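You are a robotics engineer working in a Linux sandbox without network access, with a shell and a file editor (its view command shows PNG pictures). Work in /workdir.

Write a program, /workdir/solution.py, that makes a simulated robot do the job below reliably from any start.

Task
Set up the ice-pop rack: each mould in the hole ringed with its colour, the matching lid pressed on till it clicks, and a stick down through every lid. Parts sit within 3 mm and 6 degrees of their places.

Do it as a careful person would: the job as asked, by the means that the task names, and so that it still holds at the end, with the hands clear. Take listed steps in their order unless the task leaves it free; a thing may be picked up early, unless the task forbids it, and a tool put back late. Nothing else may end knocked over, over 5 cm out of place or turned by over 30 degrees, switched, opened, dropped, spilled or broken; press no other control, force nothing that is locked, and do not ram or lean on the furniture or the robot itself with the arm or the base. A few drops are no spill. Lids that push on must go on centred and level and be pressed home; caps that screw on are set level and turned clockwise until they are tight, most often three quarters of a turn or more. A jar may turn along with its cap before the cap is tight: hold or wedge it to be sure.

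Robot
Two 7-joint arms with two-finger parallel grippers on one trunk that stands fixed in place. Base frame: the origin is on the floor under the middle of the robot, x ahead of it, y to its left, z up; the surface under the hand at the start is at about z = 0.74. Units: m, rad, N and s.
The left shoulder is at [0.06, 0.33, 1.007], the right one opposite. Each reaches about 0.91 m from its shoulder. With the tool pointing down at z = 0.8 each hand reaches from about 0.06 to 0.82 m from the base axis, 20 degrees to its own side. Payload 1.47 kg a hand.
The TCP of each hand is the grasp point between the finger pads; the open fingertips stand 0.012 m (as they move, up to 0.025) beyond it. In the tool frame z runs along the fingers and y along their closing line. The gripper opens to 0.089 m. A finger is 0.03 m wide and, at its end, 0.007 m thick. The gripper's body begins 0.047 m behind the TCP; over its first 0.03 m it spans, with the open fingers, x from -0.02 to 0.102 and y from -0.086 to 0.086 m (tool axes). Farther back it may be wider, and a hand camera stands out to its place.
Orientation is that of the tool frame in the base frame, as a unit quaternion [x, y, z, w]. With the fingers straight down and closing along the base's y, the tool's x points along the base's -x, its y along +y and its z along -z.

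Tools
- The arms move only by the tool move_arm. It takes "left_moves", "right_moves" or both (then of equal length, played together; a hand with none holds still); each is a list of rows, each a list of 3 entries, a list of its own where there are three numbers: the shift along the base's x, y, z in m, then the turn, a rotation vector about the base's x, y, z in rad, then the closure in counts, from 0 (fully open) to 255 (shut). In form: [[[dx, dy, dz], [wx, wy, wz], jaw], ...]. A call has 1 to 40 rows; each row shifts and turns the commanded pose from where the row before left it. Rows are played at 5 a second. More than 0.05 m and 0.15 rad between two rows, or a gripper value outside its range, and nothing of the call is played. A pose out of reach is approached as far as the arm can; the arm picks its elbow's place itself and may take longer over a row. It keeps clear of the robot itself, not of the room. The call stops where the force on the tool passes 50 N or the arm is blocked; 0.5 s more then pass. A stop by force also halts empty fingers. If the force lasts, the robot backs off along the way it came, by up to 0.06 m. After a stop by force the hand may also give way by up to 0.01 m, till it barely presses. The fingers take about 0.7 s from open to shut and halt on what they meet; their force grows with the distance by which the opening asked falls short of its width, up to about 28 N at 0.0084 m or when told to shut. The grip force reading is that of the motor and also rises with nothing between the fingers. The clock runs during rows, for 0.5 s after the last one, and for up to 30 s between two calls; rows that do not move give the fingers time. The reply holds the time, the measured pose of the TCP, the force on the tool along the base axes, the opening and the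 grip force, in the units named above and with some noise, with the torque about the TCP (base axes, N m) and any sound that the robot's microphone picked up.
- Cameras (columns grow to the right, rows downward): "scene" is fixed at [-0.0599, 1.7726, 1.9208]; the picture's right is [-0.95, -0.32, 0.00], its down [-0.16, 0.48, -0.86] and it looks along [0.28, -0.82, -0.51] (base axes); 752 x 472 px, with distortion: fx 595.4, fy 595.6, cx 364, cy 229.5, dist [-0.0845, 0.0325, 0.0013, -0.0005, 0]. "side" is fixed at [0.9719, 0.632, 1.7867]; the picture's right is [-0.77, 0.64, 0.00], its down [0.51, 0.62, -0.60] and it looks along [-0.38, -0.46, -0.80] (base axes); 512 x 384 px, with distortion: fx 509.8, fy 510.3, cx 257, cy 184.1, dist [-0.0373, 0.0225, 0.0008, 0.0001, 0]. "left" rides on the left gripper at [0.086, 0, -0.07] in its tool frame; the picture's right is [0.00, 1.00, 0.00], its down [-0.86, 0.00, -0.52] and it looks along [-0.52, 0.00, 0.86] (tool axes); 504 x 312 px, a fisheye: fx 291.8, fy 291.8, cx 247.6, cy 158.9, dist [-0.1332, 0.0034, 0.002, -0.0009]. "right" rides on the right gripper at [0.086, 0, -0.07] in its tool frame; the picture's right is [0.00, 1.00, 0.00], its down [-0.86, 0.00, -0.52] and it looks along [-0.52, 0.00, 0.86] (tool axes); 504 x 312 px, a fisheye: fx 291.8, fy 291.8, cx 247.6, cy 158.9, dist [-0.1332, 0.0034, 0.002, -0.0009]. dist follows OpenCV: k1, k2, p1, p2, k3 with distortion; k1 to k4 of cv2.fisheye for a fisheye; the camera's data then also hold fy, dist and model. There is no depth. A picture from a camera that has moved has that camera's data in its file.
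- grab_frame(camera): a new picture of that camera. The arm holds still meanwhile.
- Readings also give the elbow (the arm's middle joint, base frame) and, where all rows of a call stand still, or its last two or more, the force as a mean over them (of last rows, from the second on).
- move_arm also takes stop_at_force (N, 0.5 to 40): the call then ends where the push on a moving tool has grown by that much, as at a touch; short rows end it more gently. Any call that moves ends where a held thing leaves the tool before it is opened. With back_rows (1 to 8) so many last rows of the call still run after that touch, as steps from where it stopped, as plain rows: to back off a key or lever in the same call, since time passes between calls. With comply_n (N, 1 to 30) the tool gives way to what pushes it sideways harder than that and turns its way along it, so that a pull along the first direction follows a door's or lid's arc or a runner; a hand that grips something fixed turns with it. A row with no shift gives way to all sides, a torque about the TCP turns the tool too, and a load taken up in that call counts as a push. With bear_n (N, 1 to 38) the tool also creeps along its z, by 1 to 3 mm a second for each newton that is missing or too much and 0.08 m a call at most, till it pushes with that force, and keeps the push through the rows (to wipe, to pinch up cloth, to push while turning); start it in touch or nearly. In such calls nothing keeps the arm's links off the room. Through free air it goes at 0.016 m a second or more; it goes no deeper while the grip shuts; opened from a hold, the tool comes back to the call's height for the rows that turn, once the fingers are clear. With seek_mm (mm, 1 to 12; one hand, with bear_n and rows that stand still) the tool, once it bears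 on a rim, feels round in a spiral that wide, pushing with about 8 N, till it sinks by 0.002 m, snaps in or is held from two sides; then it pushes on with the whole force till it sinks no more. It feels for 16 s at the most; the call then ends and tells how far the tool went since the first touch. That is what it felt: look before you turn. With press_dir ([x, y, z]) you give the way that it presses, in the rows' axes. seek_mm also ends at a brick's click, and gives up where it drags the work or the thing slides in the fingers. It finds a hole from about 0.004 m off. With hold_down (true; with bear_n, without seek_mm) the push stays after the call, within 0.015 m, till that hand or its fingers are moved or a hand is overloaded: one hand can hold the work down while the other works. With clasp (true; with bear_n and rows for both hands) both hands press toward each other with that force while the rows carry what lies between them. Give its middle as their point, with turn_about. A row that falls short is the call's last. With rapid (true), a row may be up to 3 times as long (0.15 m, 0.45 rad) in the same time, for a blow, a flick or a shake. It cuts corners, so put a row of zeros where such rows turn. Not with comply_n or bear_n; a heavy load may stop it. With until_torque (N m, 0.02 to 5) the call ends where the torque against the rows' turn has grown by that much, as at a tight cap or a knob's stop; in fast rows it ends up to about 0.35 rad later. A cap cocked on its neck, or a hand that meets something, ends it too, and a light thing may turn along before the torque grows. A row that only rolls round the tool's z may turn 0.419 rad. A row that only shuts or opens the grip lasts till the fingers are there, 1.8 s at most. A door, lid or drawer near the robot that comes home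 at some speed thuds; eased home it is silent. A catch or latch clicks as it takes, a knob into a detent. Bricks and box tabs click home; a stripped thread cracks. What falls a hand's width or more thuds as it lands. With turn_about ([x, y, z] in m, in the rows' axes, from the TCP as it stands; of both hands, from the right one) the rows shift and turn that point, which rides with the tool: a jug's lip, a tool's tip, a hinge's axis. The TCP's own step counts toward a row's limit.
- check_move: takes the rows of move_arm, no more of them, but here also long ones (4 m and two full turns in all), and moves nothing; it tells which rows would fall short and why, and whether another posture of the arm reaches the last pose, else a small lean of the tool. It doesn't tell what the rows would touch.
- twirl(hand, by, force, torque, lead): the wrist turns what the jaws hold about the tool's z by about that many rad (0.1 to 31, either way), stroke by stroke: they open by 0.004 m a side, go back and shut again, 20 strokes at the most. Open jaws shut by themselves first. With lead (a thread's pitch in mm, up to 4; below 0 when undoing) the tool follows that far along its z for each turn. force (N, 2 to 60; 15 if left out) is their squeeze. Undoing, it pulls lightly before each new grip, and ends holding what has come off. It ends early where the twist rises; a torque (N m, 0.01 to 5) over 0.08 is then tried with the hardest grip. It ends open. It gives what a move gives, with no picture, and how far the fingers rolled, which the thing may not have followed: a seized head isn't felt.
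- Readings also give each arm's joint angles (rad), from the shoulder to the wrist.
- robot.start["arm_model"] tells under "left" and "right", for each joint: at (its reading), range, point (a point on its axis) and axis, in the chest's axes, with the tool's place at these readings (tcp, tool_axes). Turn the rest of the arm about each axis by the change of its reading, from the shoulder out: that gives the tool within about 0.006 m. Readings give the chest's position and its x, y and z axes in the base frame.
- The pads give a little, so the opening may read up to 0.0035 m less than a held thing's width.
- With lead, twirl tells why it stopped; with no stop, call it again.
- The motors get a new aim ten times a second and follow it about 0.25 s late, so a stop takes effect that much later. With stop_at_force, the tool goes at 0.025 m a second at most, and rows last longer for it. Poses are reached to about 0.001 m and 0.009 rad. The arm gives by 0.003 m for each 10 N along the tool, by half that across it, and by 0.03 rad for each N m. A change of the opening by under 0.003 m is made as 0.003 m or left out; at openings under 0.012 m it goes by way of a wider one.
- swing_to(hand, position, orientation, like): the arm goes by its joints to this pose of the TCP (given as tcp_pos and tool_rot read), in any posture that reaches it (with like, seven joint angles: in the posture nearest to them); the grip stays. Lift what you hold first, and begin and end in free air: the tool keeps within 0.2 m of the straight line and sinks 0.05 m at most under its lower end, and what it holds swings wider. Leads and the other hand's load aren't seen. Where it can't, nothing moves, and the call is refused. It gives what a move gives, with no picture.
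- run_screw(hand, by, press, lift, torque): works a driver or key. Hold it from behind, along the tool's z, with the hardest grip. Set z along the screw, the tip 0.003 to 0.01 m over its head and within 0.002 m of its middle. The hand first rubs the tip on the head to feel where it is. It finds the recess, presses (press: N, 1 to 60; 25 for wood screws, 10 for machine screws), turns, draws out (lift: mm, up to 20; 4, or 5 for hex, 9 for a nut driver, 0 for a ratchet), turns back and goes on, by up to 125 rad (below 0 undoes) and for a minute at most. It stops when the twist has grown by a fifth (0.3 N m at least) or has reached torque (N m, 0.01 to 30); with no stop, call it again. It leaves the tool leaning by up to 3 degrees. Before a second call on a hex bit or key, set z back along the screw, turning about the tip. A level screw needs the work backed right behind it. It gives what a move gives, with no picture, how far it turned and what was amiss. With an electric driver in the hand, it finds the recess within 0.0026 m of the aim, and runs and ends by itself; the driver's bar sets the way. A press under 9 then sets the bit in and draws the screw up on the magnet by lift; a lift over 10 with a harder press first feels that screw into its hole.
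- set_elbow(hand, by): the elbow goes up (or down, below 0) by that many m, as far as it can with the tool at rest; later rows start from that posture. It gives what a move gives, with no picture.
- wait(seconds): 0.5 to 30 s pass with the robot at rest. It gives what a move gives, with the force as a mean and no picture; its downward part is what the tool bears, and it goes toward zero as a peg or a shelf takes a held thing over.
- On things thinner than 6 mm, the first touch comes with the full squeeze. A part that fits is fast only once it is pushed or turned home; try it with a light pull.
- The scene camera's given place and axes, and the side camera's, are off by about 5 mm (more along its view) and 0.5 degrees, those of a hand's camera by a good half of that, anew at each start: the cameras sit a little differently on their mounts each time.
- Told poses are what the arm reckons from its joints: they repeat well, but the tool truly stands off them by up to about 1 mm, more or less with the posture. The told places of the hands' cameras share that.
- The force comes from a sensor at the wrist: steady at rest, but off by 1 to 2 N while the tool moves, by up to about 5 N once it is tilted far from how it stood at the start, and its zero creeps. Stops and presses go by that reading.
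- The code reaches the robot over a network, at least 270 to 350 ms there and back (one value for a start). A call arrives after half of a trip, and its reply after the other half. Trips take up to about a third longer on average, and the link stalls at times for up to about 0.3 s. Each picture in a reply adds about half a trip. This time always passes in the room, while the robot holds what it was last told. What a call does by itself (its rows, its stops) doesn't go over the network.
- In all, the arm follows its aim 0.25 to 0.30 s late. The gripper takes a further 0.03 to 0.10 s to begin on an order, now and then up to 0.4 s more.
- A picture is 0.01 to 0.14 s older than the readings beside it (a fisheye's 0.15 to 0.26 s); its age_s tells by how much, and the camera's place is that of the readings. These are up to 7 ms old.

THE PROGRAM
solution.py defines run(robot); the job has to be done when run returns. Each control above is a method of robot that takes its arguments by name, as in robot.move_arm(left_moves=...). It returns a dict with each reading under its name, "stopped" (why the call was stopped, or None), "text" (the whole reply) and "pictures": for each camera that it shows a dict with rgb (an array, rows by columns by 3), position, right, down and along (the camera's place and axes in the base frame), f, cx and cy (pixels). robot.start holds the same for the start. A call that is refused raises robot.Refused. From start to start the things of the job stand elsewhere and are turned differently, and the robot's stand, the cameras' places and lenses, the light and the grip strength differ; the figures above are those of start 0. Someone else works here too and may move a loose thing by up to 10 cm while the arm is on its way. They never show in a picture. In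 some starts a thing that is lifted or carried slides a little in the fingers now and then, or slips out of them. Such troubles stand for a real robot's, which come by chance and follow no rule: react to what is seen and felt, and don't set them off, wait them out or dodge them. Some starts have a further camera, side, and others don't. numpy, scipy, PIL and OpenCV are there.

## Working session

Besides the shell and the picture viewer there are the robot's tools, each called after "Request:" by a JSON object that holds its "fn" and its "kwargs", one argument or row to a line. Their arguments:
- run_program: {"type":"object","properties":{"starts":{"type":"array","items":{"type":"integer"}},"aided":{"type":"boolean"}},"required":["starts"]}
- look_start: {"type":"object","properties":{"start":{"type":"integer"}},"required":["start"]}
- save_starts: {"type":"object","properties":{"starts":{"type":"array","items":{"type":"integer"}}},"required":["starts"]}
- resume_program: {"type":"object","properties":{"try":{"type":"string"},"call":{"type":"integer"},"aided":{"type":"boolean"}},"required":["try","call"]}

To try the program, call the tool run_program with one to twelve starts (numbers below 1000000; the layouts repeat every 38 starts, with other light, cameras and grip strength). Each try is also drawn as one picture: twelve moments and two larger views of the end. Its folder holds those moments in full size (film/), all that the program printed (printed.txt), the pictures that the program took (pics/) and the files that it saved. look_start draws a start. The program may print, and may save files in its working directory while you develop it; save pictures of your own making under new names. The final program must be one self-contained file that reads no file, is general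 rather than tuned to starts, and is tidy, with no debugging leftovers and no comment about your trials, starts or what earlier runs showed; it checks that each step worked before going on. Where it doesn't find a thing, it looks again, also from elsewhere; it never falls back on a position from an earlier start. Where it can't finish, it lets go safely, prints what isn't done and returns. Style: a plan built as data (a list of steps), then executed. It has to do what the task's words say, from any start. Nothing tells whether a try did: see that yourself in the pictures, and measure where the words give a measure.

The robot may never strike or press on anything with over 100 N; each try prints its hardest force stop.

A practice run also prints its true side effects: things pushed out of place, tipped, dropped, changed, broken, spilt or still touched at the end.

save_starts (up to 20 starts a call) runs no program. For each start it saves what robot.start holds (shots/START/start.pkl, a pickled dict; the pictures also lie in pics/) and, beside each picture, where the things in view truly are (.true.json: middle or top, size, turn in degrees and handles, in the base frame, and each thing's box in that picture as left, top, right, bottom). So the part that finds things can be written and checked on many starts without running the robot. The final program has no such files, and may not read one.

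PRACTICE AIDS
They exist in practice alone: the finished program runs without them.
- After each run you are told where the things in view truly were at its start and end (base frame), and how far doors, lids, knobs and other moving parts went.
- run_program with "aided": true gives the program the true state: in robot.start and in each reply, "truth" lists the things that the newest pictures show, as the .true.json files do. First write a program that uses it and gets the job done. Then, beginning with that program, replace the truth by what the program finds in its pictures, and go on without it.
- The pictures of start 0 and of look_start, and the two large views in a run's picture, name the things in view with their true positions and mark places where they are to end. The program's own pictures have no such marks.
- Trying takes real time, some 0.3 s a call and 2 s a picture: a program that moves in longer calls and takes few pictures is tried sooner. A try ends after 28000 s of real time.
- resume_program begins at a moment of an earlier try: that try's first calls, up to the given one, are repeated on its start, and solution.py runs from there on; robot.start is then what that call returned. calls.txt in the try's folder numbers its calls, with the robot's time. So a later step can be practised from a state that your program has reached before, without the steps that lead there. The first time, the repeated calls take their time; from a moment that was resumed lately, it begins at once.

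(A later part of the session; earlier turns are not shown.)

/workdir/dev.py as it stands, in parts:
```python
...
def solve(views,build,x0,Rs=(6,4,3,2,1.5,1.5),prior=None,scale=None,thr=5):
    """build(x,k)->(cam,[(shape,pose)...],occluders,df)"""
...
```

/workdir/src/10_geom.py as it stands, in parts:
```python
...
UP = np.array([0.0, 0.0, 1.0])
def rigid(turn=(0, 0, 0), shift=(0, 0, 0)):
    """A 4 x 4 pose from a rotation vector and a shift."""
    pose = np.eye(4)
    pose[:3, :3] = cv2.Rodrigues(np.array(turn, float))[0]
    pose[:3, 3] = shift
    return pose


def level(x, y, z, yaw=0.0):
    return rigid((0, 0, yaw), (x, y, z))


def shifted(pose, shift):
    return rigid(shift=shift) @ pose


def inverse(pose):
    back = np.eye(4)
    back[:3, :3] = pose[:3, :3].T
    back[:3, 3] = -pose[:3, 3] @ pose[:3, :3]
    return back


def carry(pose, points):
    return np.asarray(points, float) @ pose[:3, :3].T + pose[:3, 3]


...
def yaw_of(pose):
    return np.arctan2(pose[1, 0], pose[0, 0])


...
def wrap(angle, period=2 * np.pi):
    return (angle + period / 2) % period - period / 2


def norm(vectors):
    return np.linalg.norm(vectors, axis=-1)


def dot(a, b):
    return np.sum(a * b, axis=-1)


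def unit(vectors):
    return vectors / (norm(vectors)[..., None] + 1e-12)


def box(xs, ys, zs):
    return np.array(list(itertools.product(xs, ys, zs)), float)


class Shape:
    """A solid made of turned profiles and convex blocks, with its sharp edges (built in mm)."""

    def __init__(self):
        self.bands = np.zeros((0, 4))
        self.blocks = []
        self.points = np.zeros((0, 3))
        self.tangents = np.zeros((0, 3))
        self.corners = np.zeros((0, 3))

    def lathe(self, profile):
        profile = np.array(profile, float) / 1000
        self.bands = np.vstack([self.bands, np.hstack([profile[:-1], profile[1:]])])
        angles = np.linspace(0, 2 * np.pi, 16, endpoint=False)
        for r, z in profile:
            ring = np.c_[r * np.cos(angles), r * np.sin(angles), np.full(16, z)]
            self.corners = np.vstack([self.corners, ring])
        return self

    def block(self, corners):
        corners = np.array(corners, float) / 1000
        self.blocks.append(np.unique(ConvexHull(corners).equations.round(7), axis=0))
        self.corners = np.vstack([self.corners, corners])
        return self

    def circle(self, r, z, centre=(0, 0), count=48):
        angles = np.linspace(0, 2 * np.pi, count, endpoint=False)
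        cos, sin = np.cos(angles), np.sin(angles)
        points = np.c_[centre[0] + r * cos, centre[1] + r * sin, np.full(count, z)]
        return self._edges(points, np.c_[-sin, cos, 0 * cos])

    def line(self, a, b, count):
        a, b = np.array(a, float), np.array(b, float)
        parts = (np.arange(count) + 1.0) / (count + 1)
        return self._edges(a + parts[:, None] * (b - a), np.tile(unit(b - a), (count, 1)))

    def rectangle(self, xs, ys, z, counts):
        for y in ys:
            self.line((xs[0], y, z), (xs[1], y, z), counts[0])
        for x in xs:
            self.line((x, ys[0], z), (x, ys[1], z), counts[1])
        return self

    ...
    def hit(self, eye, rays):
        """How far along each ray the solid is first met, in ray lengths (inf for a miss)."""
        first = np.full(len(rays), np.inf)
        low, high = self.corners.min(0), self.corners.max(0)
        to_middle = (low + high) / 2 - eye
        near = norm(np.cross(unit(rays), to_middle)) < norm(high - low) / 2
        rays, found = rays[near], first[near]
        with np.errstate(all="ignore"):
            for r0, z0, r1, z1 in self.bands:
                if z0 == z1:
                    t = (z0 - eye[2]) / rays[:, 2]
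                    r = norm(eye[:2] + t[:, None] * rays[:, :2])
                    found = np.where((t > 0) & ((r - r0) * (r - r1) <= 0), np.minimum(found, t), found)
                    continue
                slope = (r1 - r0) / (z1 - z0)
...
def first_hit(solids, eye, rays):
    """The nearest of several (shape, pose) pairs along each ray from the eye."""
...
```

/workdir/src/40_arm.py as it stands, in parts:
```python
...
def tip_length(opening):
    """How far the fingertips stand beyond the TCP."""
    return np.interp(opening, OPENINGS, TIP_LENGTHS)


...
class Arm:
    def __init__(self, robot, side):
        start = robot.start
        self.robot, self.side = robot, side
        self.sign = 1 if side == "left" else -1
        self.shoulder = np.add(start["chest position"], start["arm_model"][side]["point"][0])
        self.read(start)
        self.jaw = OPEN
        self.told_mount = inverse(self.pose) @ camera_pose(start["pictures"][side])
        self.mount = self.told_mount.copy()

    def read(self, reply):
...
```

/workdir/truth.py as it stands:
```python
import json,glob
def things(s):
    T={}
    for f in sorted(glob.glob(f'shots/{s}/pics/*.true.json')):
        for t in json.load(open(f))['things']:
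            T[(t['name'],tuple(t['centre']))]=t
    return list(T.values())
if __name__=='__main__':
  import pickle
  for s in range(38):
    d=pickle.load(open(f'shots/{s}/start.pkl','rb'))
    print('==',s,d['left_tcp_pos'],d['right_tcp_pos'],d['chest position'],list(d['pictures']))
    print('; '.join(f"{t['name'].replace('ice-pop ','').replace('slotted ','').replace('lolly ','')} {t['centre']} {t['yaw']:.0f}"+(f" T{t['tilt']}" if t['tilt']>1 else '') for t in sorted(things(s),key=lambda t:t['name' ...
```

```bash
cd /workdir && cat > src/20_models.py <<'E'
# ----------------------------------------------------------------- the things of the job

TABLE = 0.74
RACK_HEIGHT = 0.06
HOLES = {"green": (0.08, 0.04), "yellow": (0.0, 0.04), "red": (-0.08, 0.04),
         "orange": (0.08, -0.04), "white": (0.0, -0.04), "purple": (-0.08, -0.04)}
SLOTS = (-0.034, 0.0, 0.034)
STICK_LENGTH = 0.114


def rack_shape():
    shape = Shape().block(box((-123, 123), (-92, 80), (0, 60)))
    for x, y in np.array(list(HOLES.values())) * 1000:
        shape.circle(31, 60, (x, y), 24).circle(22.3, 60, (x, y), 16)
        shape.rectangle((x - 22.1, x + 22.1), (y - 46.2, y - 33.6), 60, (3, 1))
    return shape


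def mould_shape():
    shape = Shape().lathe([(0, 0), (16.8, 0), (22.1, 50), (26, 50), (26, 53), (23.3, 53), (23.3, 74),
                           (21.7, 74), (21.7, 53), (15.8, 3), (0, 3)])
    for r, z in (16.8, 0), (26, 50), (26, 53), (23.3, 74), (21.7, 74):
        shape.circle(r, z, count=36)
    return shape


def lid_shape():
    shape = Shape().lathe([(24, 0), (26.5, 0), (26.5, 11), (26, 12), (17.7, 12), (17.7, 10), (24, 10), (24, 0)])
    shape.block(np.vstack([box((-19, 19), (-5.6, 5.6), (10, 12)), box((-9.6, 9.6), (-5.6, 5.6), (19,))]))
    shape.circle(26.5, 0).circle(26, 12).circle(17.7, 12, count=36)
    shape.rectangle((-9.6, 9.6), (-5.6, 5.6), 19, (5, 2)).rectangle((-7.6, 7.6), (-3.6, 3.6), 19, (3, 1))
    for y in -5.6, 5.6:
        shape.line((-17, y, 10), (17, y, 10), 8)
        for sign in -1, 1:
            shape.line((sign * 19, y, 12), (sign * 9.6, y, 19), 2)
    return shape


def stick_shape():
    angles = np.linspace(0, np.pi, 7)
    rim = [(5 * np.cos(a), 109 + 5 * np.sin(a)) for a in angles] + [(-5 * np.cos(a), 5 - 5 * np.sin(a)) for a in angles]
    shape = Shape(contour_only=True).block([(x, y, z) for x, z in rim for y in (-1, 1)])
    for (x0, z0), (x1, z1) in zip(rim, rim[1:] + rim[:1]):
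        count = 1 if abs(z1 - z0) < 10 else 16
        for y in -1, 1:
            shape.line((x0, y, z0), (x1, y, z1), count)
        shape.line((x0, -1, z0), (x0, 1, z0), 1)
    return shape


def stand_shape():
    shape = Shape().block(box((-68.7, 68.7), (-20.1, 20.1), (0, 9.3))).block(box((-51, 51), (-11, 11), (9.3, 44.4)))
    shape.rectangle((-68.7, 68.7), (-20.1, 20.1), 0, (12, 5)).rectangle((-68.7, 68.7), (-20.1, 20.1), 9.3, (12, 5))
    shape.rectangle((-51, 51), (-11, 11), 44.4, (10, 4))
    for x, y in itertools.product((-51, 51), (-11, 11)):
        shape.line((x, y, 9.3), (x, y, 44.4), 4)
    return shape


@functools.cache
def finger_shape(opening_mm):
    """Both fingers with their links, a little larger than they are."""
    shape, half, tip = Shape(), opening_mm / 2, tip_length(opening_mm / 1000) * 1000
    for sign in -1, 1:
        for width, thickness, front, back in (16, 8.5, 1, -45), (16, 15, -7, -45), (20, 45, -36, -80):
            shape.block(box((-width, width), (sign * (half - 0.5), sign * (half + thickness)), (tip + front, tip + back)))
    return shape


SHAPES = {"rack": rack_shape(), "mould": mould_shape(), "lid": lid_shape(), "stick": stick_shape(),
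          "stand": stand_shape()}


class Thing:
    def __init__(self, kind, colour, pose=None):
        self.kind, self.colour, self.pose = kind, colour, pose
        self.shape = SHAPES[kind]

    def __str__(self):
        return f"{self.colour} {self.kind}"

    @property
    def middle(self):
        return carry(self.pose, self.shape.middle)


E
python - <<'E'
p='/workdir/src/10_geom.py'; s=open(p).read()
s=s.replace('''    def __init__(self):
        self.bands''','''    def __init__(self, contour_only=False):
        self.contour_only = contour_only
        self.bands''')
s=s.replace('''    def lathe(self, profile):''','''    @functools.cached_property
    def middle(self):
        return (self.corners.min(0) + self.corners.max(0)) / 2

    @functools.cached_property
    def radius(self):
        return norm(self.corners - self.middle).max()

    def lathe(self, profile):''')
s=s.replace('''        low, high = self.corners.min(0), self.corners.max(0)
        to_middle = (low + high) / 2 - eye
        near = norm(np.cross(unit(rays), to_middle)) < norm(high - low) / 2
        rays, found''','''        to_middle = self.middle - eye
        near = (rays @ to_middle) ** 2 > (to_middle @ to_middle - self.radius ** 2) * dot(rays, rays)
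        if not near.any():
            return first
        rays, found''')
open(p,'w').write(s)
E
cat > src/30_view.py <<'E'
# ----------------------------------------------------------------- pictures

# Hue from, hue to (degrees), least and greatest saturation.
COLOURS = {"red": (-28, 9, 0.25, 1), "orange": (10, 28, 0.52, 1), "yellow": (38, 68, 0.5, 1),
           "green": (85, 165, 0.25, 1), "purple": (258, 328, 0.22, 1), "wood": (22, 46, 0.24, 0.72),
           "table": (195, 235, 0.17, 1), "white": (0, 360, 0, 0.3)}
FIELD_OF_VIEW = 1.03


def camera_pose(picture):
    axes = np.array([picture["right"], picture["down"], picture["along"]]).T
    return rigid(Rotation.from_matrix(axes).as_rotvec(), picture["position"])


class View:
    """One picture of a hand's fisheye camera, with the pose of that hand."""

    def __init__(self, picture, arm):
        self.arm, self.tool = arm, arm.pose
        self.fingers = finger_shape(round(arm.opening * 1000))
        self.focal = np.array([picture["f"], picture["fy"]])
        self.centre = np.array([picture["cx"], picture["cy"]])
        self.angles = np.linspace(0, np.pi / 2, 600)
        self.radii = self.angles * np.polyval(np.r_[picture["dist"][::-1], 1], self.angles ** 2)
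        self.radii = np.maximum.accumulate(self.radii)
        self.image = cv2.GaussianBlur(picture["rgb"].astype(np.float32), (0, 0), 0.6)
        self.size = np.array(self.image.shape[1::-1])
        self.hsv = cv2.cvtColor(cv2.GaussianBlur(self.image, (0, 0), 0.7) / 255, cv2.COLOR_RGB2HSV)

    @property
    def camera(self):
        return self.tool @ self.arm.mount

    @property
    def eye(self):
        return self.camera[:3, 3]

    def project(self, points):
        local = carry(inverse(self.camera), points)
        radius = np.interp(np.arctan2(norm(local[..., :2]), local[..., 2]), self.angles, self.radii)
        return self.centre + self.focal * unit(local[..., :2]) * radius[..., None]

    def rays(self, pixels):
        flat = (pixels - self.centre) / self.focal
        angle = np.interp(norm(flat), self.radii, self.angles)[..., None]
        return np.concatenate([unit(flat) * np.sin(angle), np.cos(angle)], -1) @ self.camera[:3, :3].T

    def on_plane(self, pixels, height):
        rays = self.rays(pixels)
        return self.eye + rays * (height - self.eye[2]) / np.minimum(rays[..., 2:], -1e-3)

    def inside(self, pixels, border=0):
        rim = np.interp(FIELD_OF_VIEW, self.angles, self.radii) - border / self.focal[0]
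        return (((pixels >= border) & (pixels <= self.size - 1 - border)).all(-1)
                & (norm((pixels - self.centre) / self.focal) < rim))

    def depth(self, things, rays):
        """How far along each ray the first of the things, or a finger, is met."""
        solids = [(thing.shape, thing.pose) for thing in things] + [(self.fingers, self.tool)]
        return first_hit(solids, self.eye, rays)

    def mask(self, colour):
        low, high, pale, deep = COLOURS[colour]
        hue, saturation, value = self.hsv.transpose(2, 0, 1)
        mask = ((hue - low) % 360 <= high - low) & (saturation >= pale) & (saturation <= deep)
        if colour == "white":
            return mask & (value > 0.25) & ~self.mask("table")
        return mask & (value > 0.07)


E
cat > lib.py <<'E'
import os; os.environ['OMP_NUM_THREADS']='1'; os.environ['OPENBLAS_NUM_THREADS']='1'
import glob,pickle,time,sys
for _f in sorted(glob.glob('/workdir/src/[0-8]*.py')): exec(compile(open(_f).read(),_f,'exec'))
np.set_printoptions(suppress=True,linewidth=200,precision=2)
from truth import things as true_things
class FakeRobot: pass
def load_survey(s,run='007'):
    d=pickle.load(open(f'/workdir/runs/{run}_start{s}/survey.pkl','rb'))
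    r=FakeRobot(); r.start=dict(d['start']); r.start['pictures']={v['side']:v['pic'] for v in d['views'][:2]}
    arms={h:Arm(r,h) for h in('left','right')}; views=[]; T={}
    for v in d['views']:
        a=arms[v['side']]; a.pose=v['pose']; a.opening=v['opening']; views.append(View(v['pic'],a)); views[-1].rgb=v['pic']['rgb']
        for t in v['truth'] or []: T[(t['name'],tuple(t['centre']))]=t
    return r,arms,views,list(T.values())
def mont(ims,cols,out):
    H=max(i.shape[0] for i in ims); W=max(i.shape[1] for i in ims); rows=(len(ims)+cols-1)//cols
    M=np.zeros((rows*H,cols*W,3),np.uint8)
    for k,i in enumerate(ims): M[k//cols*H:k//cols*H+i.shape[0],k%cols*W:k%cols*W+i.shape[1]]=i
    cv2.imwrite(out,M[:,:,::-1])
E
git init -q 2>/dev/null; mv src/40_arm.py src/15_arm.py
cat > t1.py <<'E'
from lib import *
PAL=dict(table=(0,0,90),white=(255,255,255),wood=(140,100,60),red=(255,0,0),orange=(255,130,0),yellow=(255,255,0),green=(0,200,0),purple=(200,0,255))
ims=[]
for s,k in[(5,2),(7,3),(9,7),(12,8),(15,4),(17,6),(25,9),(28,2),(30,7),(36,5)]:
    r,arms,views,T=load_survey(s); v=views[k]; m=np.zeros_like(v.rgb)
    for c,p in PAL.items(): m[v.mask(c)]=p
    ims+=[v.rgb,m]
mont(ims,4,'v/a.png')
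E
python t1.py
```

```text
(no output)
```

View /workdir/v/a.png

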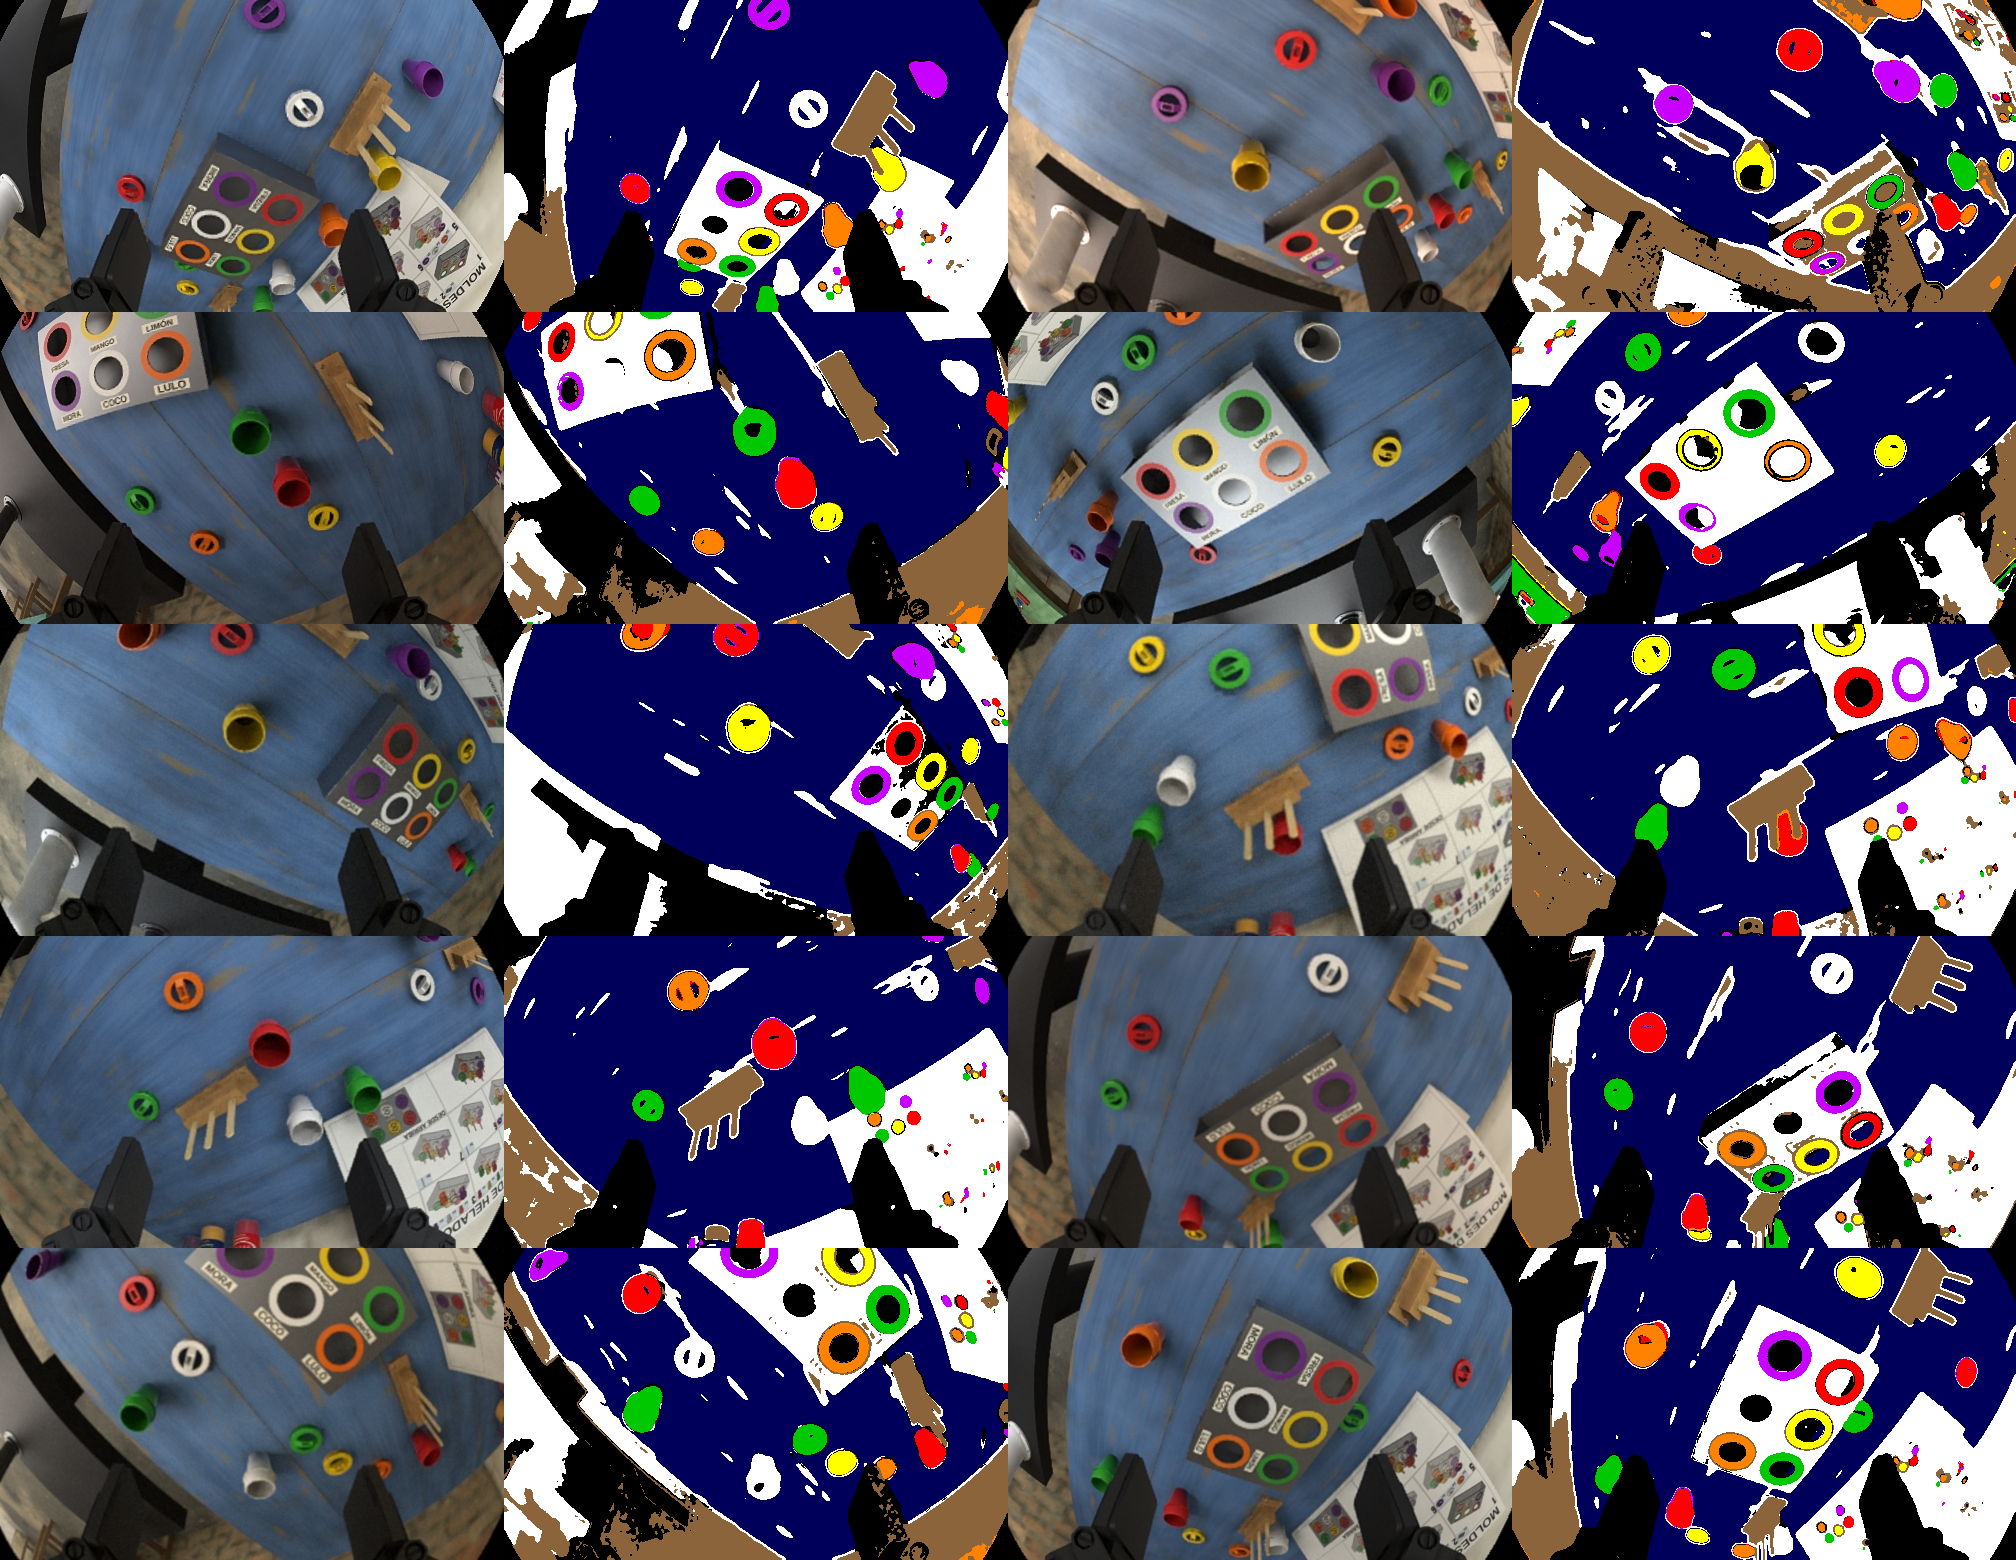

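```bash
cd /workdir && cat > t2.py <<'E'
from lib import *
for s in [5,7,9,12,15,17,25,28,30,31,33,36]:
    r,arms,views,T=load_survey(s); out=f'{s:3d}'
    for h in arms:
        tb=[];wh=[]
        for v in views:
            if v.arm.side!=h: continue
            m=v.mask('table')&(v.hsv[...,2]>0.2); c=np.median(v.image[m],0); tb.append(c/c[1])
            for t in T:
                if t['name']=='white ice-pop mould':
                    u=v.project(np.array(t['centre'])+[0,0,0.01]+np.random.randn(100,3)*0.005)
                    if v.inside(u,5).all():
                        p=v.image[u[:,1].astype(int),u[:,0].astype(int)]; p=p[p[:,1]>70]
                        if len(p)>10: c=np.median(p,0); wh.append(c/c[1])
        out+=f' | {h} table {np.median(tb,0)[[0,2]]} sd {np.std(tb,0)[[0,2]]} white {np.median(wh,0)[[0,2]] if wh else None}'
    print(out)
E
python t2.py
```

```text
  5 | left table [0.78 1.3 ] sd [0.01 0.01] white [1.02 0.96] | right table [0.79 1.27] sd [0.01 0.  ] white [1.05 0.94]
  7 | left table [0.87 1.19] sd [0.01 0.01] white [1.14 0.88] | right table [0.8  1.23] sd [0. 0.] white [1.05 0.92]
  9 | left table [0.81 1.26] sd [0.01 0.01] white None | right table [0.81 1.26] sd [0. 0.] white [1.07 0.94]
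 12 | left table [0.78 1.28] sd [0.01 0.01] white [1.03 0.96] | right table [0.76 1.3 ] sd [0. 0.] white [1.   0.96]
 15 | left table [0.75 1.31] sd [0.01 0.01] white None | right table [0.75 1.29] sd [0.01 0.01] white [0.99 0.97]
 17 | left table [0.75 1.27] sd [0.01 0.01] white [0.98 0.96] | right table [0.78 1.25] sd [0.01 0.01] white [1.02 0.95]
 25 | left table [0.76 1.33] sd [0.01 0.01] white [1.   0.98] | right table [0.75 1.33] sd [0. 0.] white [1.   0.98]
 28 | left table [0.82 1.24] sd [0.01 0.01] white [1.06 0.92] | right table [0.83 1.19] sd [0. 0.] white [1.1  0.89]
 30 | left table [0.8  1.23] sd [0.01 0.01] white [1.05 0.92] | right table [0.79 1.22] sd [0.01 0.  ] white [1.06 0.91]
 31 | left table [0.79 1.27] sd [0.   0.01] white [1.04 0.94] | right table [0.81 1.23] sd [0.01 0.  ] white [1.07 0.9 ]
 33 | left table [0.82 1.22] sd [0.   0.01] white [1.07 0.92] | right table [0.8  1.26] sd [0. 0.] white [1.04 0.95]
 36 | left table [0.78 1.28] sd [0.01 0.01] white [1.03 0.94] | right table [0.8  1.26] sd [0. 0.] white [1.08 0.9 ]
```

```bash
cd /workdir && python - <<'E'
p='/workdir/src/30_view.py'; s=open(p).read()
s=s.replace('''class View:''','''def colour_gains(picture):
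    """The gains that take a camera's colour cast out, judged by the blue of the table."""
    rgb = cv2.GaussianBlur(picture["rgb"].astype(np.float32), (0, 0), 1.0)
    hue, saturation, value = cv2.cvtColor(rgb / 255, cv2.COLOR_RGB2HSV).transpose(2, 0, 1)
    blue = rgb[(hue > 190) & (hue < 240) & (saturation > 0.12) & (value > 0.2)]
    if len(blue) < 3000:
        return np.ones(3, np.float32)
    return np.clip(TABLE_TINT / np.median(blue / blue[:, 1:2], axis=0), 0.8, 1.25).astype(np.float32)


class View:''')
s=s.replace('''FIELD_OF_VIEW''','''TABLE_TINT = np.array([0.76, 1.0, 1.33])
FIELD_OF_VIEW''',1)
s=s.replace('''(0, 0), 0.7) / 255,''','''(0, 0), 0.7) * arm.gains / 255,''')
open(p,'w').write(s)
p='/workdir/src/15_arm.py'; s=open(p).read()
s=s.replace('''        self.told_mount = inverse(self.pose) @ camera_pose(start["pictures"][side])
        self.mount = self.told_mount.copy()
''','''        self.mount = inverse(self.pose) @ camera_pose(start["pictures"][side])
        self.gains = colour_gains(start["pictures"][side])
''')
open(p,'w').write(s)
E
cat > t2.py <<'E'
from lib import *
import collections
D=collections.defaultdict(list)
def samp(v,P,key):
    u=v.project(P); ok=v.inside(u,5)&np.isinf(v.depth([],P-v.eye))
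    if ok.all() and norm(P.mean(0)-v.eye)<0.5: D[key].append(v.hsv[np.round(u[:,1]).astype(int),np.round(u[:,0]).astype(int)])
for s in [5,7,9,12,15,17,25,28,30,31,33,36]:
    r,arms,views,T=load_survey(s)
    a=np.linspace(0,6.28,24); C=np.c_[np.cos(a),np.sin(a),0*a]
    for v in views:
        for t in T:
            n=t['name'].split(); c=np.array(t['centre'])
            if n[-1]=='mould': samp(v,c+np.random.uniform(-1,1,(40,3))*[.011,.011,.028],n[0]+' mould')
            if n[-1]=='lid': samp(v,c+C*0.022,n[0]+' lid')
            if n[-1]=='stick' and abs(v.eye[0]-c[0])>0.15: samp(v,c+np.linspace(0.02,0.05,8)[:,None]*UP,'stick'); samp(v,c+np.linspace(-0.05,-0.03,8)[:,None]*UP,'stand')
            if n[-1]=='rack':
                for k,h in HOLES.items(): samp(v,carry(level(c[0],c[1],0.8,np.radians(t['yaw'])),C*0.0265+[h[0],h[1]+.006,0]),k+' ring')
        D['table'].append(v.hsv[v.mask('table')][::50])
for k in sorted(D):
    p=np.vstack(D[k]); h=(p[:,0]+40)%360-40; q=[2,10,50,90,98]
    print(f'{k:14s}',np.percentile(h,q).round(),np.percentile(p[:,1],q),np.percentile(p[:,2],q))
E
python t2.py
```

```text
green lid      [113. 116. 119. 136. 165.] [0.28 0.44 0.6  0.68 0.74] [0.19 0.33 0.49 0.64 0.69]
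green mould    [112. 116. 119. 126. 140.] [0.45 0.62 0.69 0.94 0.98] [0.02 0.05 0.31 0.53 0.6 ]
green ring     [100. 112. 116. 123. 152.] [0.08 0.26 0.54 0.63 0.66] [0.24 0.37 0.54 0.7  0.76]
orange mould   [ 4.  8. 19. 23. 24.] [0.57 0.75 0.89 1.   1.  ] [0.12 0.2  0.44 0.77 0.88]
orange ring    [15. 18. 22. 24. 27.] [0.1  0.38 0.74 0.85 0.89] [0.29 0.52 0.79 0.92 0.97]
purple lid     [ 14. 239. 282. 288. 290.] [0.29 0.38 0.54 0.6  0.65] [0.23 0.3  0.4  0.51 0.67]
purple mould   [264. 275. 284. 289. 293.] [0.45 0.57 0.66 0.9  0.96] [0.03 0.05 0.24 0.45 0.55]
purple ring    [252. 278. 286. 290. 301.] [0.09 0.21 0.46 0.57 0.61] [0.23 0.33 0.47 0.63 0.74]
red lid        [-27.  -9.  -1.   1. 270.] [0.25 0.4  0.63 0.77 0.81] [0.25 0.41 0.62 0.79 0.87]
red mould      [-7. -2.  0.  1. 29.] [0.44 0.75 0.9  0.99 1.  ] [0.05 0.07 0.26 0.65 0.76]
red ring       [-17.  -4.   1.   4.  19.] [0.08 0.31 0.63 0.73 0.77] [0.29 0.43 0.63 0.8  0.89]
stand          [31. 31. 32. 34. 35.] [0.46 0.51 0.54 0.56 0.58] [0.39 0.44 0.54 0.66 0.76]
stick          [ 25.  37.  39. 207. 216.] [0.03 0.12 0.31 0.38 0.45] [0.31 0.41 0.62 0.79 0.94]
table          [212. 214. 215. 216. 217.] [0.24 0.35 0.42 0.45 0.47] [0.25 0.36 0.51 0.68 0.81]
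white lid      [-10.  22.  38. 218. 239.] [0.   0.02 0.04 0.15 0.27] [0.22 0.38 0.59 0.73 0.79]
white mould    [  6.  28.  47. 215. 241.] [0.   0.01 0.04 0.11 0.23] [0.1  0.21 0.56 0.84 0.97]
white ring     [ 24.  32.  45. 202. 219.] [0.01 0.01 0.04 0.06 0.11] [0.28 0.52 0.78 0.95 1.04]
yellow lid     [47. 48. 49. 50. 52.] [0.35 0.58 0.82 0.9  0.93] [0.3  0.52 0.7  0.89 0.94]
yellow mould   [37. 39. 46. 49. 50.] [0.44 0.69 0.9  1.   1.  ] [0.12 0.19 0.4  0.7  0.83]
yellow ring    [45. 47. 48. 52. 61.] [0.1  0.38 0.69 0.81 0.86] [0.29 0.5  0.74 0.9  0.93]
```

```bash
cd /workdir && python - <<'E'
import re
p='/workdir/src/30_view.py'; s=open(p).read()
a=s.index('# Hue from'); b=s.index('TABLE_TINT')
s=s[:a]+'''# Hue from and to (degrees), least and greatest saturation, least brightness.
COLOURS = {"red": (-25, 8, 0.22, 1, 0.04), "orange": (8, 27, 0.35, 1, 0.06), "yellow": (37, 66, 0.42, 1, 0.06),
           "green": (90, 165, 0.22, 1, 0.03), "purple": (258, 325, 0.2, 1, 0.03), "white": (0, 360, 0, 0.17, 0.18),
           "wood": (27, 46, 0.17, 0.66, 0.15), "table": (200, 230, 0.2, 1, 0.08)}
'''+s[b:]
a=s.index('    def mask(')
s=s[:a]+'''    def sees(self, points, things):
        """Which of the points lie in the picture with nothing in front of them."""
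        rays = points - self.eye
        return self.inside(self.project(points), 3) & (self.depth(things, rays) > 1 - 0.0015 / norm(rays))

    def silhouette(self, shape, pose):
        return cv2.convexHull(self.project(carry(pose, shape.corners)).astype(np.float32))[:, 0]

    @functools.cached_property
    def usable(self):
        """The pixels that show the room, not the fingers or the lens's rim."""
        pixels = np.dstack(np.meshgrid(np.arange(1, self.size[0], 3), np.arange(1, self.size[1], 3))).astype(float)
        clear = np.isinf(self.depth([], self.rays(pixels.reshape(-1, 2)))).reshape(pixels.shape[:2])
        coarse = (clear & self.inside(pixels)).astype(np.uint8)
        return cv2.resize(coarse, tuple(self.size), interpolation=cv2.INTER_NEAREST) > 0

    def mask(self, colour):
        if colour not in self.masks:
            low, high, pale, deep, dark = COLOURS[colour]
            hue, saturation, value = self.hsv.transpose(2, 0, 1)
            self.masks[colour] = (((hue - low) % 360 <= high - low) & (saturation >= pale) & (saturation <= deep)
                                  & (value > dark) & self.usable)
        return self.masks[colour]

    def lookup(self, picture, pixels):
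        """The picture's values at the pixels, and zero outside it."""
        column, row = np.moveaxis(np.clip(np.round(pixels), 0, self.size - 1).astype(int), -1, 0)
        return picture[row, column] * self.inside(pixels)


'''
s=s.replace('''cv2.COLOR_RGB2HSV)

    @property''','''cv2.COLOR_RGB2HSV)
        self.masks = {}

    @property''')
open(p,'w').write(s)
p='/workdir/src/10_geom.py'; s=open(p).read()
s=s.replace('''def shifted(pose, shift):
    return rigid(shift=shift) @ pose
''','''def shifted(pose, shift):
    return rigid(shift=shift) @ pose


def twisted(pose, twist, centre):
    """The pose turned about the centre by twist[:3], then shifted by twist[3:]."""
    return rigid(twist[:3], centre + twist[3:]) @ shifted(pose, -centre)
''')
open(p,'w').write(s)
E
cat > src/35_fit.py <<'E'
# ----------------------------------------------------------------- fitting models to edges

# How far a pose may be off: a column for each way that it can turn (rows 0 to 2) or shift (rows 3 to 5).
RESTING = np.diag([0.001, 0.001, 0.1, 0.003, 0.003, 0.0003])
MOUNT_SPREAD = np.diag([0.006, 0.006, 0.006, 0.003, 0.003, 0.003])
POSTURE_SPREAD = 0.0005
FAINT_EDGE = 3.5


class Edges:
    """A thing's visible edge points in one view, with the picture's contrast along a short line across each."""

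    STEP = 0.25

    def __init__(self, view, thing, others, reach):
        pose, shape = thing.pose, thing.shape
        points, tangents = shape.outline(carry(inverse(pose), view.eye))
        points, tangents = carry(pose, points), tangents @ pose[:3, :3].T
        pixels = view.project(points)
        normals = unit(view.project(points + 1e-4 * tangents) - pixels)[:, ::-1] * (-1, 1)
        seen = view.sees(points, [thing] + [other for other in others if other is not thing])
        if shape.contour_only:
            sides = [first_hit([(shape, pose)], view.eye, view.rays(pixels + side * normals)) for side in (-0.1, 0.1)]
            seen &= np.isinf(sides[0] + sides[1])
        self.view, self.thing, self.reach, self.count = view, thing, reach, int(seen.sum())
        self.points, self.pixels, self.normals = points[seen], pixels[seen], normals[seen]
        moved = view.project(self.points[:, None] + 1e-4 * np.eye(3)) - self.pixels[:, None]
        self.slopes = dot(moved, self.normals[:, None]) / 1e-4
        steps = np.arange(-reach - 1, reach + 1.01, self.STEP)
        self.offsets, self.contrast = steps[2:-2], np.zeros((self.count, len(steps) - 4))
        if self.count:
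            line = (self.pixels[:, None] + steps[:, None] * self.normals[:, None]).astype(np.float32)
            colours = cv2.remap(view.image, line[..., 0], line[..., 1], cv2.INTER_CUBIC,
                                borderMode=cv2.BORDER_REPLICATE)
            self.contrast = norm(colours[:, 4:] - colours[:, :-4])

    def motion(self, centre):
        """How many pixels each point moves across its edge for a twist about the centre."""
        return np.hstack([np.cross(self.points - centre, self.slopes), self.slopes])

    def matches(self):
        """For each point, the offset of the likeliest edge in the picture, and whether there is one."""
        before, here, after = self.contrast[:, :-2], self.contrast[:, 1:-1], self.contrast[:, 2:]
        peak = (here >= before) & (here > after) & (here > FAINT_EDGE)
        merit = peak * np.sqrt(here) / (1 + (self.offsets[1:-1] / self.reach) ** 2)
        best = np.arange(self.count), merit.argmax(1)
        between = (before - after)[best] / np.minimum((before - 2 * here + after)[best], -1e-6) / 2
        return self.offsets[1:-1][best[1]] + self.STEP * between, peak[best]

    def merit(self, twists):
        """How much contrast the points would lie on after each of the twists."""
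        moved = self.motion(self.thing.middle) @ twists.T
        index = np.clip(np.round((moved - self.offsets[0]) / self.STEP).astype(int), 0, len(self.offsets) - 1)
        contrast = np.take_along_axis(self.contrast, index, axis=1)
        return np.sum(contrast / (contrast + 15), axis=0)


def facing(views, thing):
    """The views whose field takes in some of the thing."""
    return [view for view in views if view.inside(view.project(carry(thing.pose, thing.shape.corners))).any()]


def snap(views, thing, others, spread, reach=10):
    """Jumps to the best of many poses drawn from the spread; gives the mean contrast that its edges lie on."""
    sets = [Edges(view, thing, others, reach) for view in facing(views, thing)]
    draws = np.random.default_rng(0).standard_normal((3, 500, 6)) @ spread.T
    best, merit = np.zeros(6), 0.0
    for draw, scale in zip(draws, (1.0, 0.5, 0.2)):
        twists = np.vstack([best, best + scale * draw])
        merits = sum((edges.merit(twists) for edges in sets), np.zeros(len(twists)))
        best, merit = twists[merits.argmax()], merits.max()
    thing.pose = twisted(thing.pose, best, thing.middle)
    return merit / (sum(edges.count for edges in sets) + 10)


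def adjust(views, spreads, others, reaches=(3, 2, 1.5, 1.5), arms=()):
    """Moves things (the keys of spreads) till their edges lie on those in the views; likewise the arms' cameras."""
    columns = {key: slice(6 * i, 6 * i + 6) for i, key in enumerate([*spreads, *arms, *(views if arms else [])])}
    total = np.zeros(6 * len(columns))
    for reach in reaches:
        rows, offsets = [np.zeros((0, len(total)))], [np.zeros(0)]
        for thing, spread in spreads.items():
            for view in facing(views, thing):
                edges = Edges(view, thing, others, reach)
                offset, found = edges.matches()
                row = np.zeros((edges.count, len(total)))
                row[:, columns[thing]] = edges.motion(thing.middle) @ spread
                if arms:
                    axes = np.kron(np.eye(2), view.camera[:3, :3])
                    row[:, columns[view.arm]] = -edges.motion(view.eye) @ axes @ MOUNT_SPREAD
                    row[:, columns[view]][:, 3:] = -edges.slopes * POSTURE_SPREAD
                rows.append(row[found])
                offsets.append(offset[found])
        rows, offsets, step = np.vstack(rows), np.concatenate(offsets), np.zeros(len(total))
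        for softness in reach, reach / 2, reach / 4, reach / 4:
            weighted = rows.T / (1 + ((offsets - rows @ step) / softness) ** 2)
            step = np.linalg.solve(weighted @ rows + np.eye(len(total)), weighted @ offsets - total)
        total += step
        for thing, spread in spreads.items():
            thing.pose = twisted(thing.pose, spread @ step[columns[thing]], thing.middle)
        for arm in arms:
            arm.mount = arm.mount @ rigid(*np.split(MOUNT_SPREAD @ step[columns[arm]], 2))
        for view in views if arms else []:
            view.tool = shifted(view.tool, POSTURE_SPREAD * step[columns[view]][3:])


def edge_support(views, thing, others, slack=1.0):
    """The share of the thing's visible edge points that the pictures bear out."""
    hits = count = 0
    for view in facing(views, thing):
        edges = Edges(view, thing, others, 2 * slack)
        offset, found = edges.matches()
        hits += np.sum(found & (abs(offset) < slack))
        count += edges.count
    return hits / (count + 10)


def colour_support(views, thing, others):
    """The share of the thing's visible surface that has its colour, less the share of its surroundings that has."""
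    tally = np.zeros((2, 2))
    others = [other for other in others if other is not thing]
    for view in facing(views, thing):
        outline = view.silhouette(thing.shape, thing.pose)
        low, high = np.maximum(outline.min(0) - 6, 0), np.minimum(outline.max(0) + 6, view.size - 1)
        step = max(1.0, np.sqrt(cv2.contourArea(outline) / 300))
        pixels = np.dstack(np.meshgrid(*map(np.arange, low, high, (step, step)))).reshape(-1, 2)
        pixels = pixels[view.lookup(view.usable, pixels)]
        rays = view.rays(pixels)
        own, cover = first_hit([(thing.shape, thing.pose)], view.eye, rays), view.depth(others, rays)
        gap = -np.array([cv2.pointPolygonTest(outline, tuple(pixel), True) for pixel in pixels])
        coloured = view.lookup(view.mask(thing.colour), pixels)
        for row, chosen in zip(tally, (own < cover, (gap > 2) & (gap < 6) & np.isinf(cover))):
            row += coloured[chosen].sum(), chosen.sum()
    shares = tally[:, 0] / (tally[:, 1] + 15)
    return shares[0] - 0.7 * shares[1]


E
cat > src/38_search.py <<'E'
# ----------------------------------------------------------------- searching pictures

WORK_AREA = np.array([[0.18, -0.75], [1.02, 0.7]])
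TILE = 36


def in_work_area(points):
    return ((points[..., :2] > WORK_AREA[0]) & (points[..., :2] < WORK_AREA[1])).all(-1)


def top_view(views, colour, height, cell):
    """How often each cell of a level plane shows the colour, among the views that see it."""
    axes = np.meshgrid(*map(np.arange, *WORK_AREA, (cell, cell)), indexing="ij")
    points = np.dstack([*axes, np.full(axes[0].shape, height)])
    coloured, seen = np.zeros((2, *axes[0].shape), np.float32)
    for view in views:
        pixels = view.project(points)
        coloured += view.lookup(view.mask(colour), pixels)
        seen += view.lookup(view.usable, pixels)
    return coloured / (seen + 0.3)


def rack_guess(views):
    """The pose at which the coloured rings best agree with the views."""
    cell = 0.004
    radius = norm(np.mgrid[-11:12, -11:12].T) * cell
    ring, rim = (radius > 0.022) & (radius < 0.031), (radius > 0.034) & (radius < 0.044)
    kernel = (ring / ring.sum() - rim / rim.sum()).astype(np.float32)
    votes = {colour: cv2.filter2D(top_view(views, colour, TABLE + RACK_HEIGHT, cell), -1, kernel)
             for colour in HOLES if colour != "white"}
    guesses = []
    for yaw in np.radians(np.arange(0, 360, 2)):
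        total = sum(np.roll(np.sqrt(np.maximum(vote, 0)),
                            -np.round(carry(level(0, 0, 0, yaw), (*HOLES[colour], 0))[:2] / cell).astype(int), (0, 1))
                    for colour, vote in votes.items())
        place = WORK_AREA[0] + cell * np.array(np.unravel_index(total.argmax(), total.shape))
        guesses.append((total.max(), level(*place, TABLE, yaw)))
    return max(guesses, key=lambda guess: guess[0])[1]


def slide(view, thing, pose, reach):
    """Slides the thing's silhouette over the patch of its colour nearby; gives the best overlap and its pose."""
    outline = view.silhouette(thing.shape, pose)
    corner, far = np.floor(outline.min(0)).astype(int) - 5, np.ceil(outline.max(0)).astype(int) + 5
    if (far - corner).max() > 260:
        return 0.0, pose
    body = cv2.fillConvexPoly(np.zeros((far - corner)[::-1], np.float32), np.round(outline - corner).astype(int), 1)
    halo = cv2.dilate(body, np.ones((9, 9))) - body
    origin = np.array([[1, 0, reach - corner[0]], [0, 1, reach - corner[1]]], float)
    mask, usable = (cv2.warpAffine(picture.astype(np.uint8), origin, tuple(far - corner + 2 * reach),
                                   flags=cv2.INTER_NEAREST).astype(np.float32)
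                    for picture in (view.mask(thing.colour), view.usable))
    union = (cv2.matchTemplate(usable, body, cv2.TM_CCORR) + cv2.matchTemplate(mask, halo, cv2.TM_CCORR))
    overlap = cv2.matchTemplate(mask, body, cv2.TM_CCORR) / (0.7 * union + 0.3 * body.sum() + 30)
    _, best, _, shift = cv2.minMaxLoc(overlap)
    middle = carry(pose, thing.shape.middle)
    return best, shifted(pose, view.on_plane(view.project(middle) + shift - reach, middle[2]) - middle)


def colour_guesses(view, thing, rests):
    """Poses of the thing, resting in one of the given ways, that match a patch of its colour in the view."""
    mask, guesses = view.mask(thing.colour), []
    for corner in itertools.product(*(range(0, side, TILE) for side in view.size)):
        rows, columns = np.nonzero(mask[corner[1]:corner[1] + TILE, corner[0]:corner[0] + TILE])
        if len(rows) < 50:
            continue
        pixel = np.array([columns.mean(), rows.mean()]) + corner
        for rest in rests:
            middle = carry(rest, thing.shape.middle)
            point = view.on_plane(pixel, middle[2])
            if in_work_area(point) and norm(point - view.eye) < 0.7:
                overlap, pose = slide(view, thing, shifted(rest, point - middle), TILE * 2 // 3)
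                if overlap > 0.35:
                    guesses.append(slide(view, thing, pose, 6))
    return guesses


E
cat > t3.py <<'E'
from lib import *
def turns(base,n,span=np.pi): return [level(0,0,0,y)@base for y in np.arange(n)*span/n]
def locate(views,thing,others,rests,slack,verbose=False):
    G=[g for v in views for g in colour_guesses(v,thing,rests)]
    G.sort(key=lambda g:-g[0]); K=[]
    for sc,p in G:
        if all(norm(p[:3,3]-q[:3,3])>0.015 for _,q in K): K.append((sc,p))
    out=[]
    for sc,p in K[:8]:
        thing.pose=p; c=colour_support(views,thing,others); e=c2=0
        if c>0.3:
            if thing.kind=='lid':
                best=[]
                for y in np.arange(8)*np.pi/8:
                    thing.pose=p@level(0,0,0,y); best.append((snap(views,thing,others,RESTING),thing.pose))
                thing.pose=max(best,key=lambda b:b[0])[1]
            else: snap(views,thing,others,RESTING)
            adjust(views,{thing:RESTING},others); e=edge_support(views,thing,others,slack); c2=colour_support(views,thing,others)
        out.append((c2*e,sc,c,c2,e,thing.pose))
    out.sort(key=lambda o:-o[0]); return out
for s in map(int,sys.argv[1:]):
    r,arms,views,T=load_survey(s); t0=time.time()
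    rack=Thing('rack','grey',rack_guess(views)); t=[t for t in T if 'rack' in t['name']][0]
    tp=level(*t['centre'][:2],TABLE,np.radians(t['yaw']))@level(0,0.006,0)
    def err(): return f'{(rack.pose-tp)[:3,3]*1000} {np.degrees(wrap(yaw_of(rack.pose)-yaw_of(tp))):.2f} sup {edge_support(views,rack,[]):.2f} t {time.time()-t0:.1f}'
    print(s,'guess',err(),end=' ')
    adjust(views,{rack:RESTING},[],(7,5,4,3,2,1.5),arms.values()); print('cal',err())
    known=[rack]; rows=[]
    for kind in('mould','lid'):
        for c in HOLES:
            th=Thing(kind,c); o=locate(views,th,known,[level(0,0,TABLE)],1.0); th.pose=o[0][5]; known.append(th)
            t=[t for t in T if t['name'].startswith(c) and t['name'].endswith(kind)]
            rows.append((th,t,f'{np.array(o[0][1:5])} 2nd {np.array(o[1][1:5]) if len(o)>1 else None}'))
    e0=[(th.pose[:2,3]-t[0]['centre'][:2])*1000 if t else None for th,t,_ in rows]
    print('t',time.time()-t0)
    adjust(views,{t:RESTING for t in known},known,(3,2,1.5),arms.values()); print('cal',err())
    for (th,t,x),e in zip(rows,e0): print(f'  {str(th):14s}',x,e,(th.pose[:2,3]-t[0]['centre'][:2])*1000 if t else th.pose[:2,3],round(np.degrees(wrap(yaw_of(th.pose)-np.radians(t[0]['yaw']),np.pi)),1) if t and th.kind=='lid' else '',round(edge_support(views,th,known),2))
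E
python t3.py 5 7
```

```text
5 guess [-1.99  2.42  0.  ] 0.00 sup 0.60 t 1.2 cal [-0.37 -0.28  0.  ] -0.23 sup 0.87 t 1.3
t 10.405774116516113
cal [ 0.41 -0.24 -0.14] -0.17 sup 0.96 t 11.1
  green mould    [0.91 0.95 0.94 0.78] 2nd [0.45 0.56 0.68 0.38] [ 0.16 -0.36] [1.03 0.07]  0.78
  yellow mould   [0.86 0.85 0.85 0.77] 2nd [0.45 0.49 0.56 0.42] [ 1.09 -0.65] [ 1.01 -0.06]  0.82
  red mould      [0.94 0.91 0.92 0.7 ] 2nd [0.48 0.51 0.64 0.44] [-0.53 -0.22] [ 0.07 -0.31]  0.73
  orange mould   [0.87 0.86 0.85 0.79] 2nd [0.44 0.7  0.74 0.37] [ 0.46 -0.27] [0.59 0.33]  0.86
  white mould    [0.89 0.85 0.88 0.85] 2nd [0.8  0.93 0.95 0.43] [-0.09 -0.34] [0.71 0.06]  0.85
  purple mould   [0.57 0.59 0.7  0.74] 2nd [0.81 0.7  0.71 0.72] [ 1.76 -0.23] [1.49 0.24]  0.78
  green lid      [0.91 0.93 0.94 0.78] 2nd [0.77 0.02 0.   0.  ] [-0.31 -0.24] [ 0.42 -0.15] -0.4 0.87
  yellow lid     [0.89 0.94 0.94 0.83] 2nd [ 0.79 -0.    0.    0.  ] [-1.21 -0.49] [-0.23 -0.38] -0.5 0.86
  red lid        [0.93 0.93 0.93 0.81] 2nd [0.83 0.37 0.31 0.35] [-0.49  0.43] [0.24 0.18] -0.8 0.9
  orange lid     [0.91 0.91 0.93 0.73] 2nd [0.78 0.   0.   0.  ] None [ 0.41 -0.39]  0.83
  white lid      [0.87 0.86 0.95 0.8 ] 2nd [0.79 0.   0.   0.  ] None [0.64 0.15]  0.85
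  purple lid     [0.87 0.88 0.94 0.86] 2nd [ 0.8 -0.   0.   0. ] None [0.53 0.26]  0.89
7 guess [3.55 0.18 0.  ] 0.00 sup 0.45 t 1.2 cal [ 1.53  1.63 -0.02] 0.27 sup 0.82 t 1.3
t 10.601600646972656
cal [ 0.89  0.93 -0.19] 0.21 sup 0.81 t 11.2
  green mould    [0.93 0.75 0.82 0.61] 2nd [0.42 0.59 0.55 0.44] [1.3  0.78] [1.2  0.52]  0.65
  yellow mould   [0.85 0.82 0.81 0.8 ] 2nd [0.43 0.47 0.49 0.39] [0.95 0.5 ] [0.67 0.58]  0.82
  red mould      [0.46 0.75 0.79 0.74] 2nd [0.95 0.82 0.82 0.65] [ 445.69 -270.95] [ 446.31 -271.11]  0.77
  orange mould   [0.84 0.76 0.76 0.71] 2nd [0.38 0.58 0.65 0.38] [-0.42  1.84] [-0.27  1.52]  0.77
  white mould    [0.86 0.8  0.79 0.75] 2nd [0.79 0.79 0.76 0.56] [2.67 2.23] [2.09 1.07]  0.75
  purple mould   [0.88 0.85 0.85 0.69] 2nd [0.43 0.34 0.6  0.48] [0.87 2.37] [0.66 1.88]  0.75
  green lid      [0.92 0.93 0.92 0.8 ] 2nd [0.81 0.15 0.   0.  ] [0.16 3.38] [0.33 2.39] 0.5 0.8
  yellow lid     [0.89 0.76 0.77 0.66] 2nd [0.83 0.01 0.   0.  ] [ 1.07 -3.91] [ 0.29 -3.88] 1.7 0.69
  red lid        [0.91 0.82 0.93 0.82] 2nd [0.82 0.49 0.48 0.55] [-0.64  1.21] [-0.48  1.  ] 0.8 0.85
  orange lid     [0.9  0.8  0.83 0.63] 2nd [0.82 0.05 0.   0.  ] None [ 0.63 -0.46]  0.61
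  white lid      [0.86 0.88 0.88 0.79] 2nd [0.8 0.  0.  0. ] None [0.67 0.35]  0.84
  purple lid     [0.89 0.88 0.95 0.83] 2nd [0.81 0.02 0.   0.  ] None [0.47 0.22]  0.89
```

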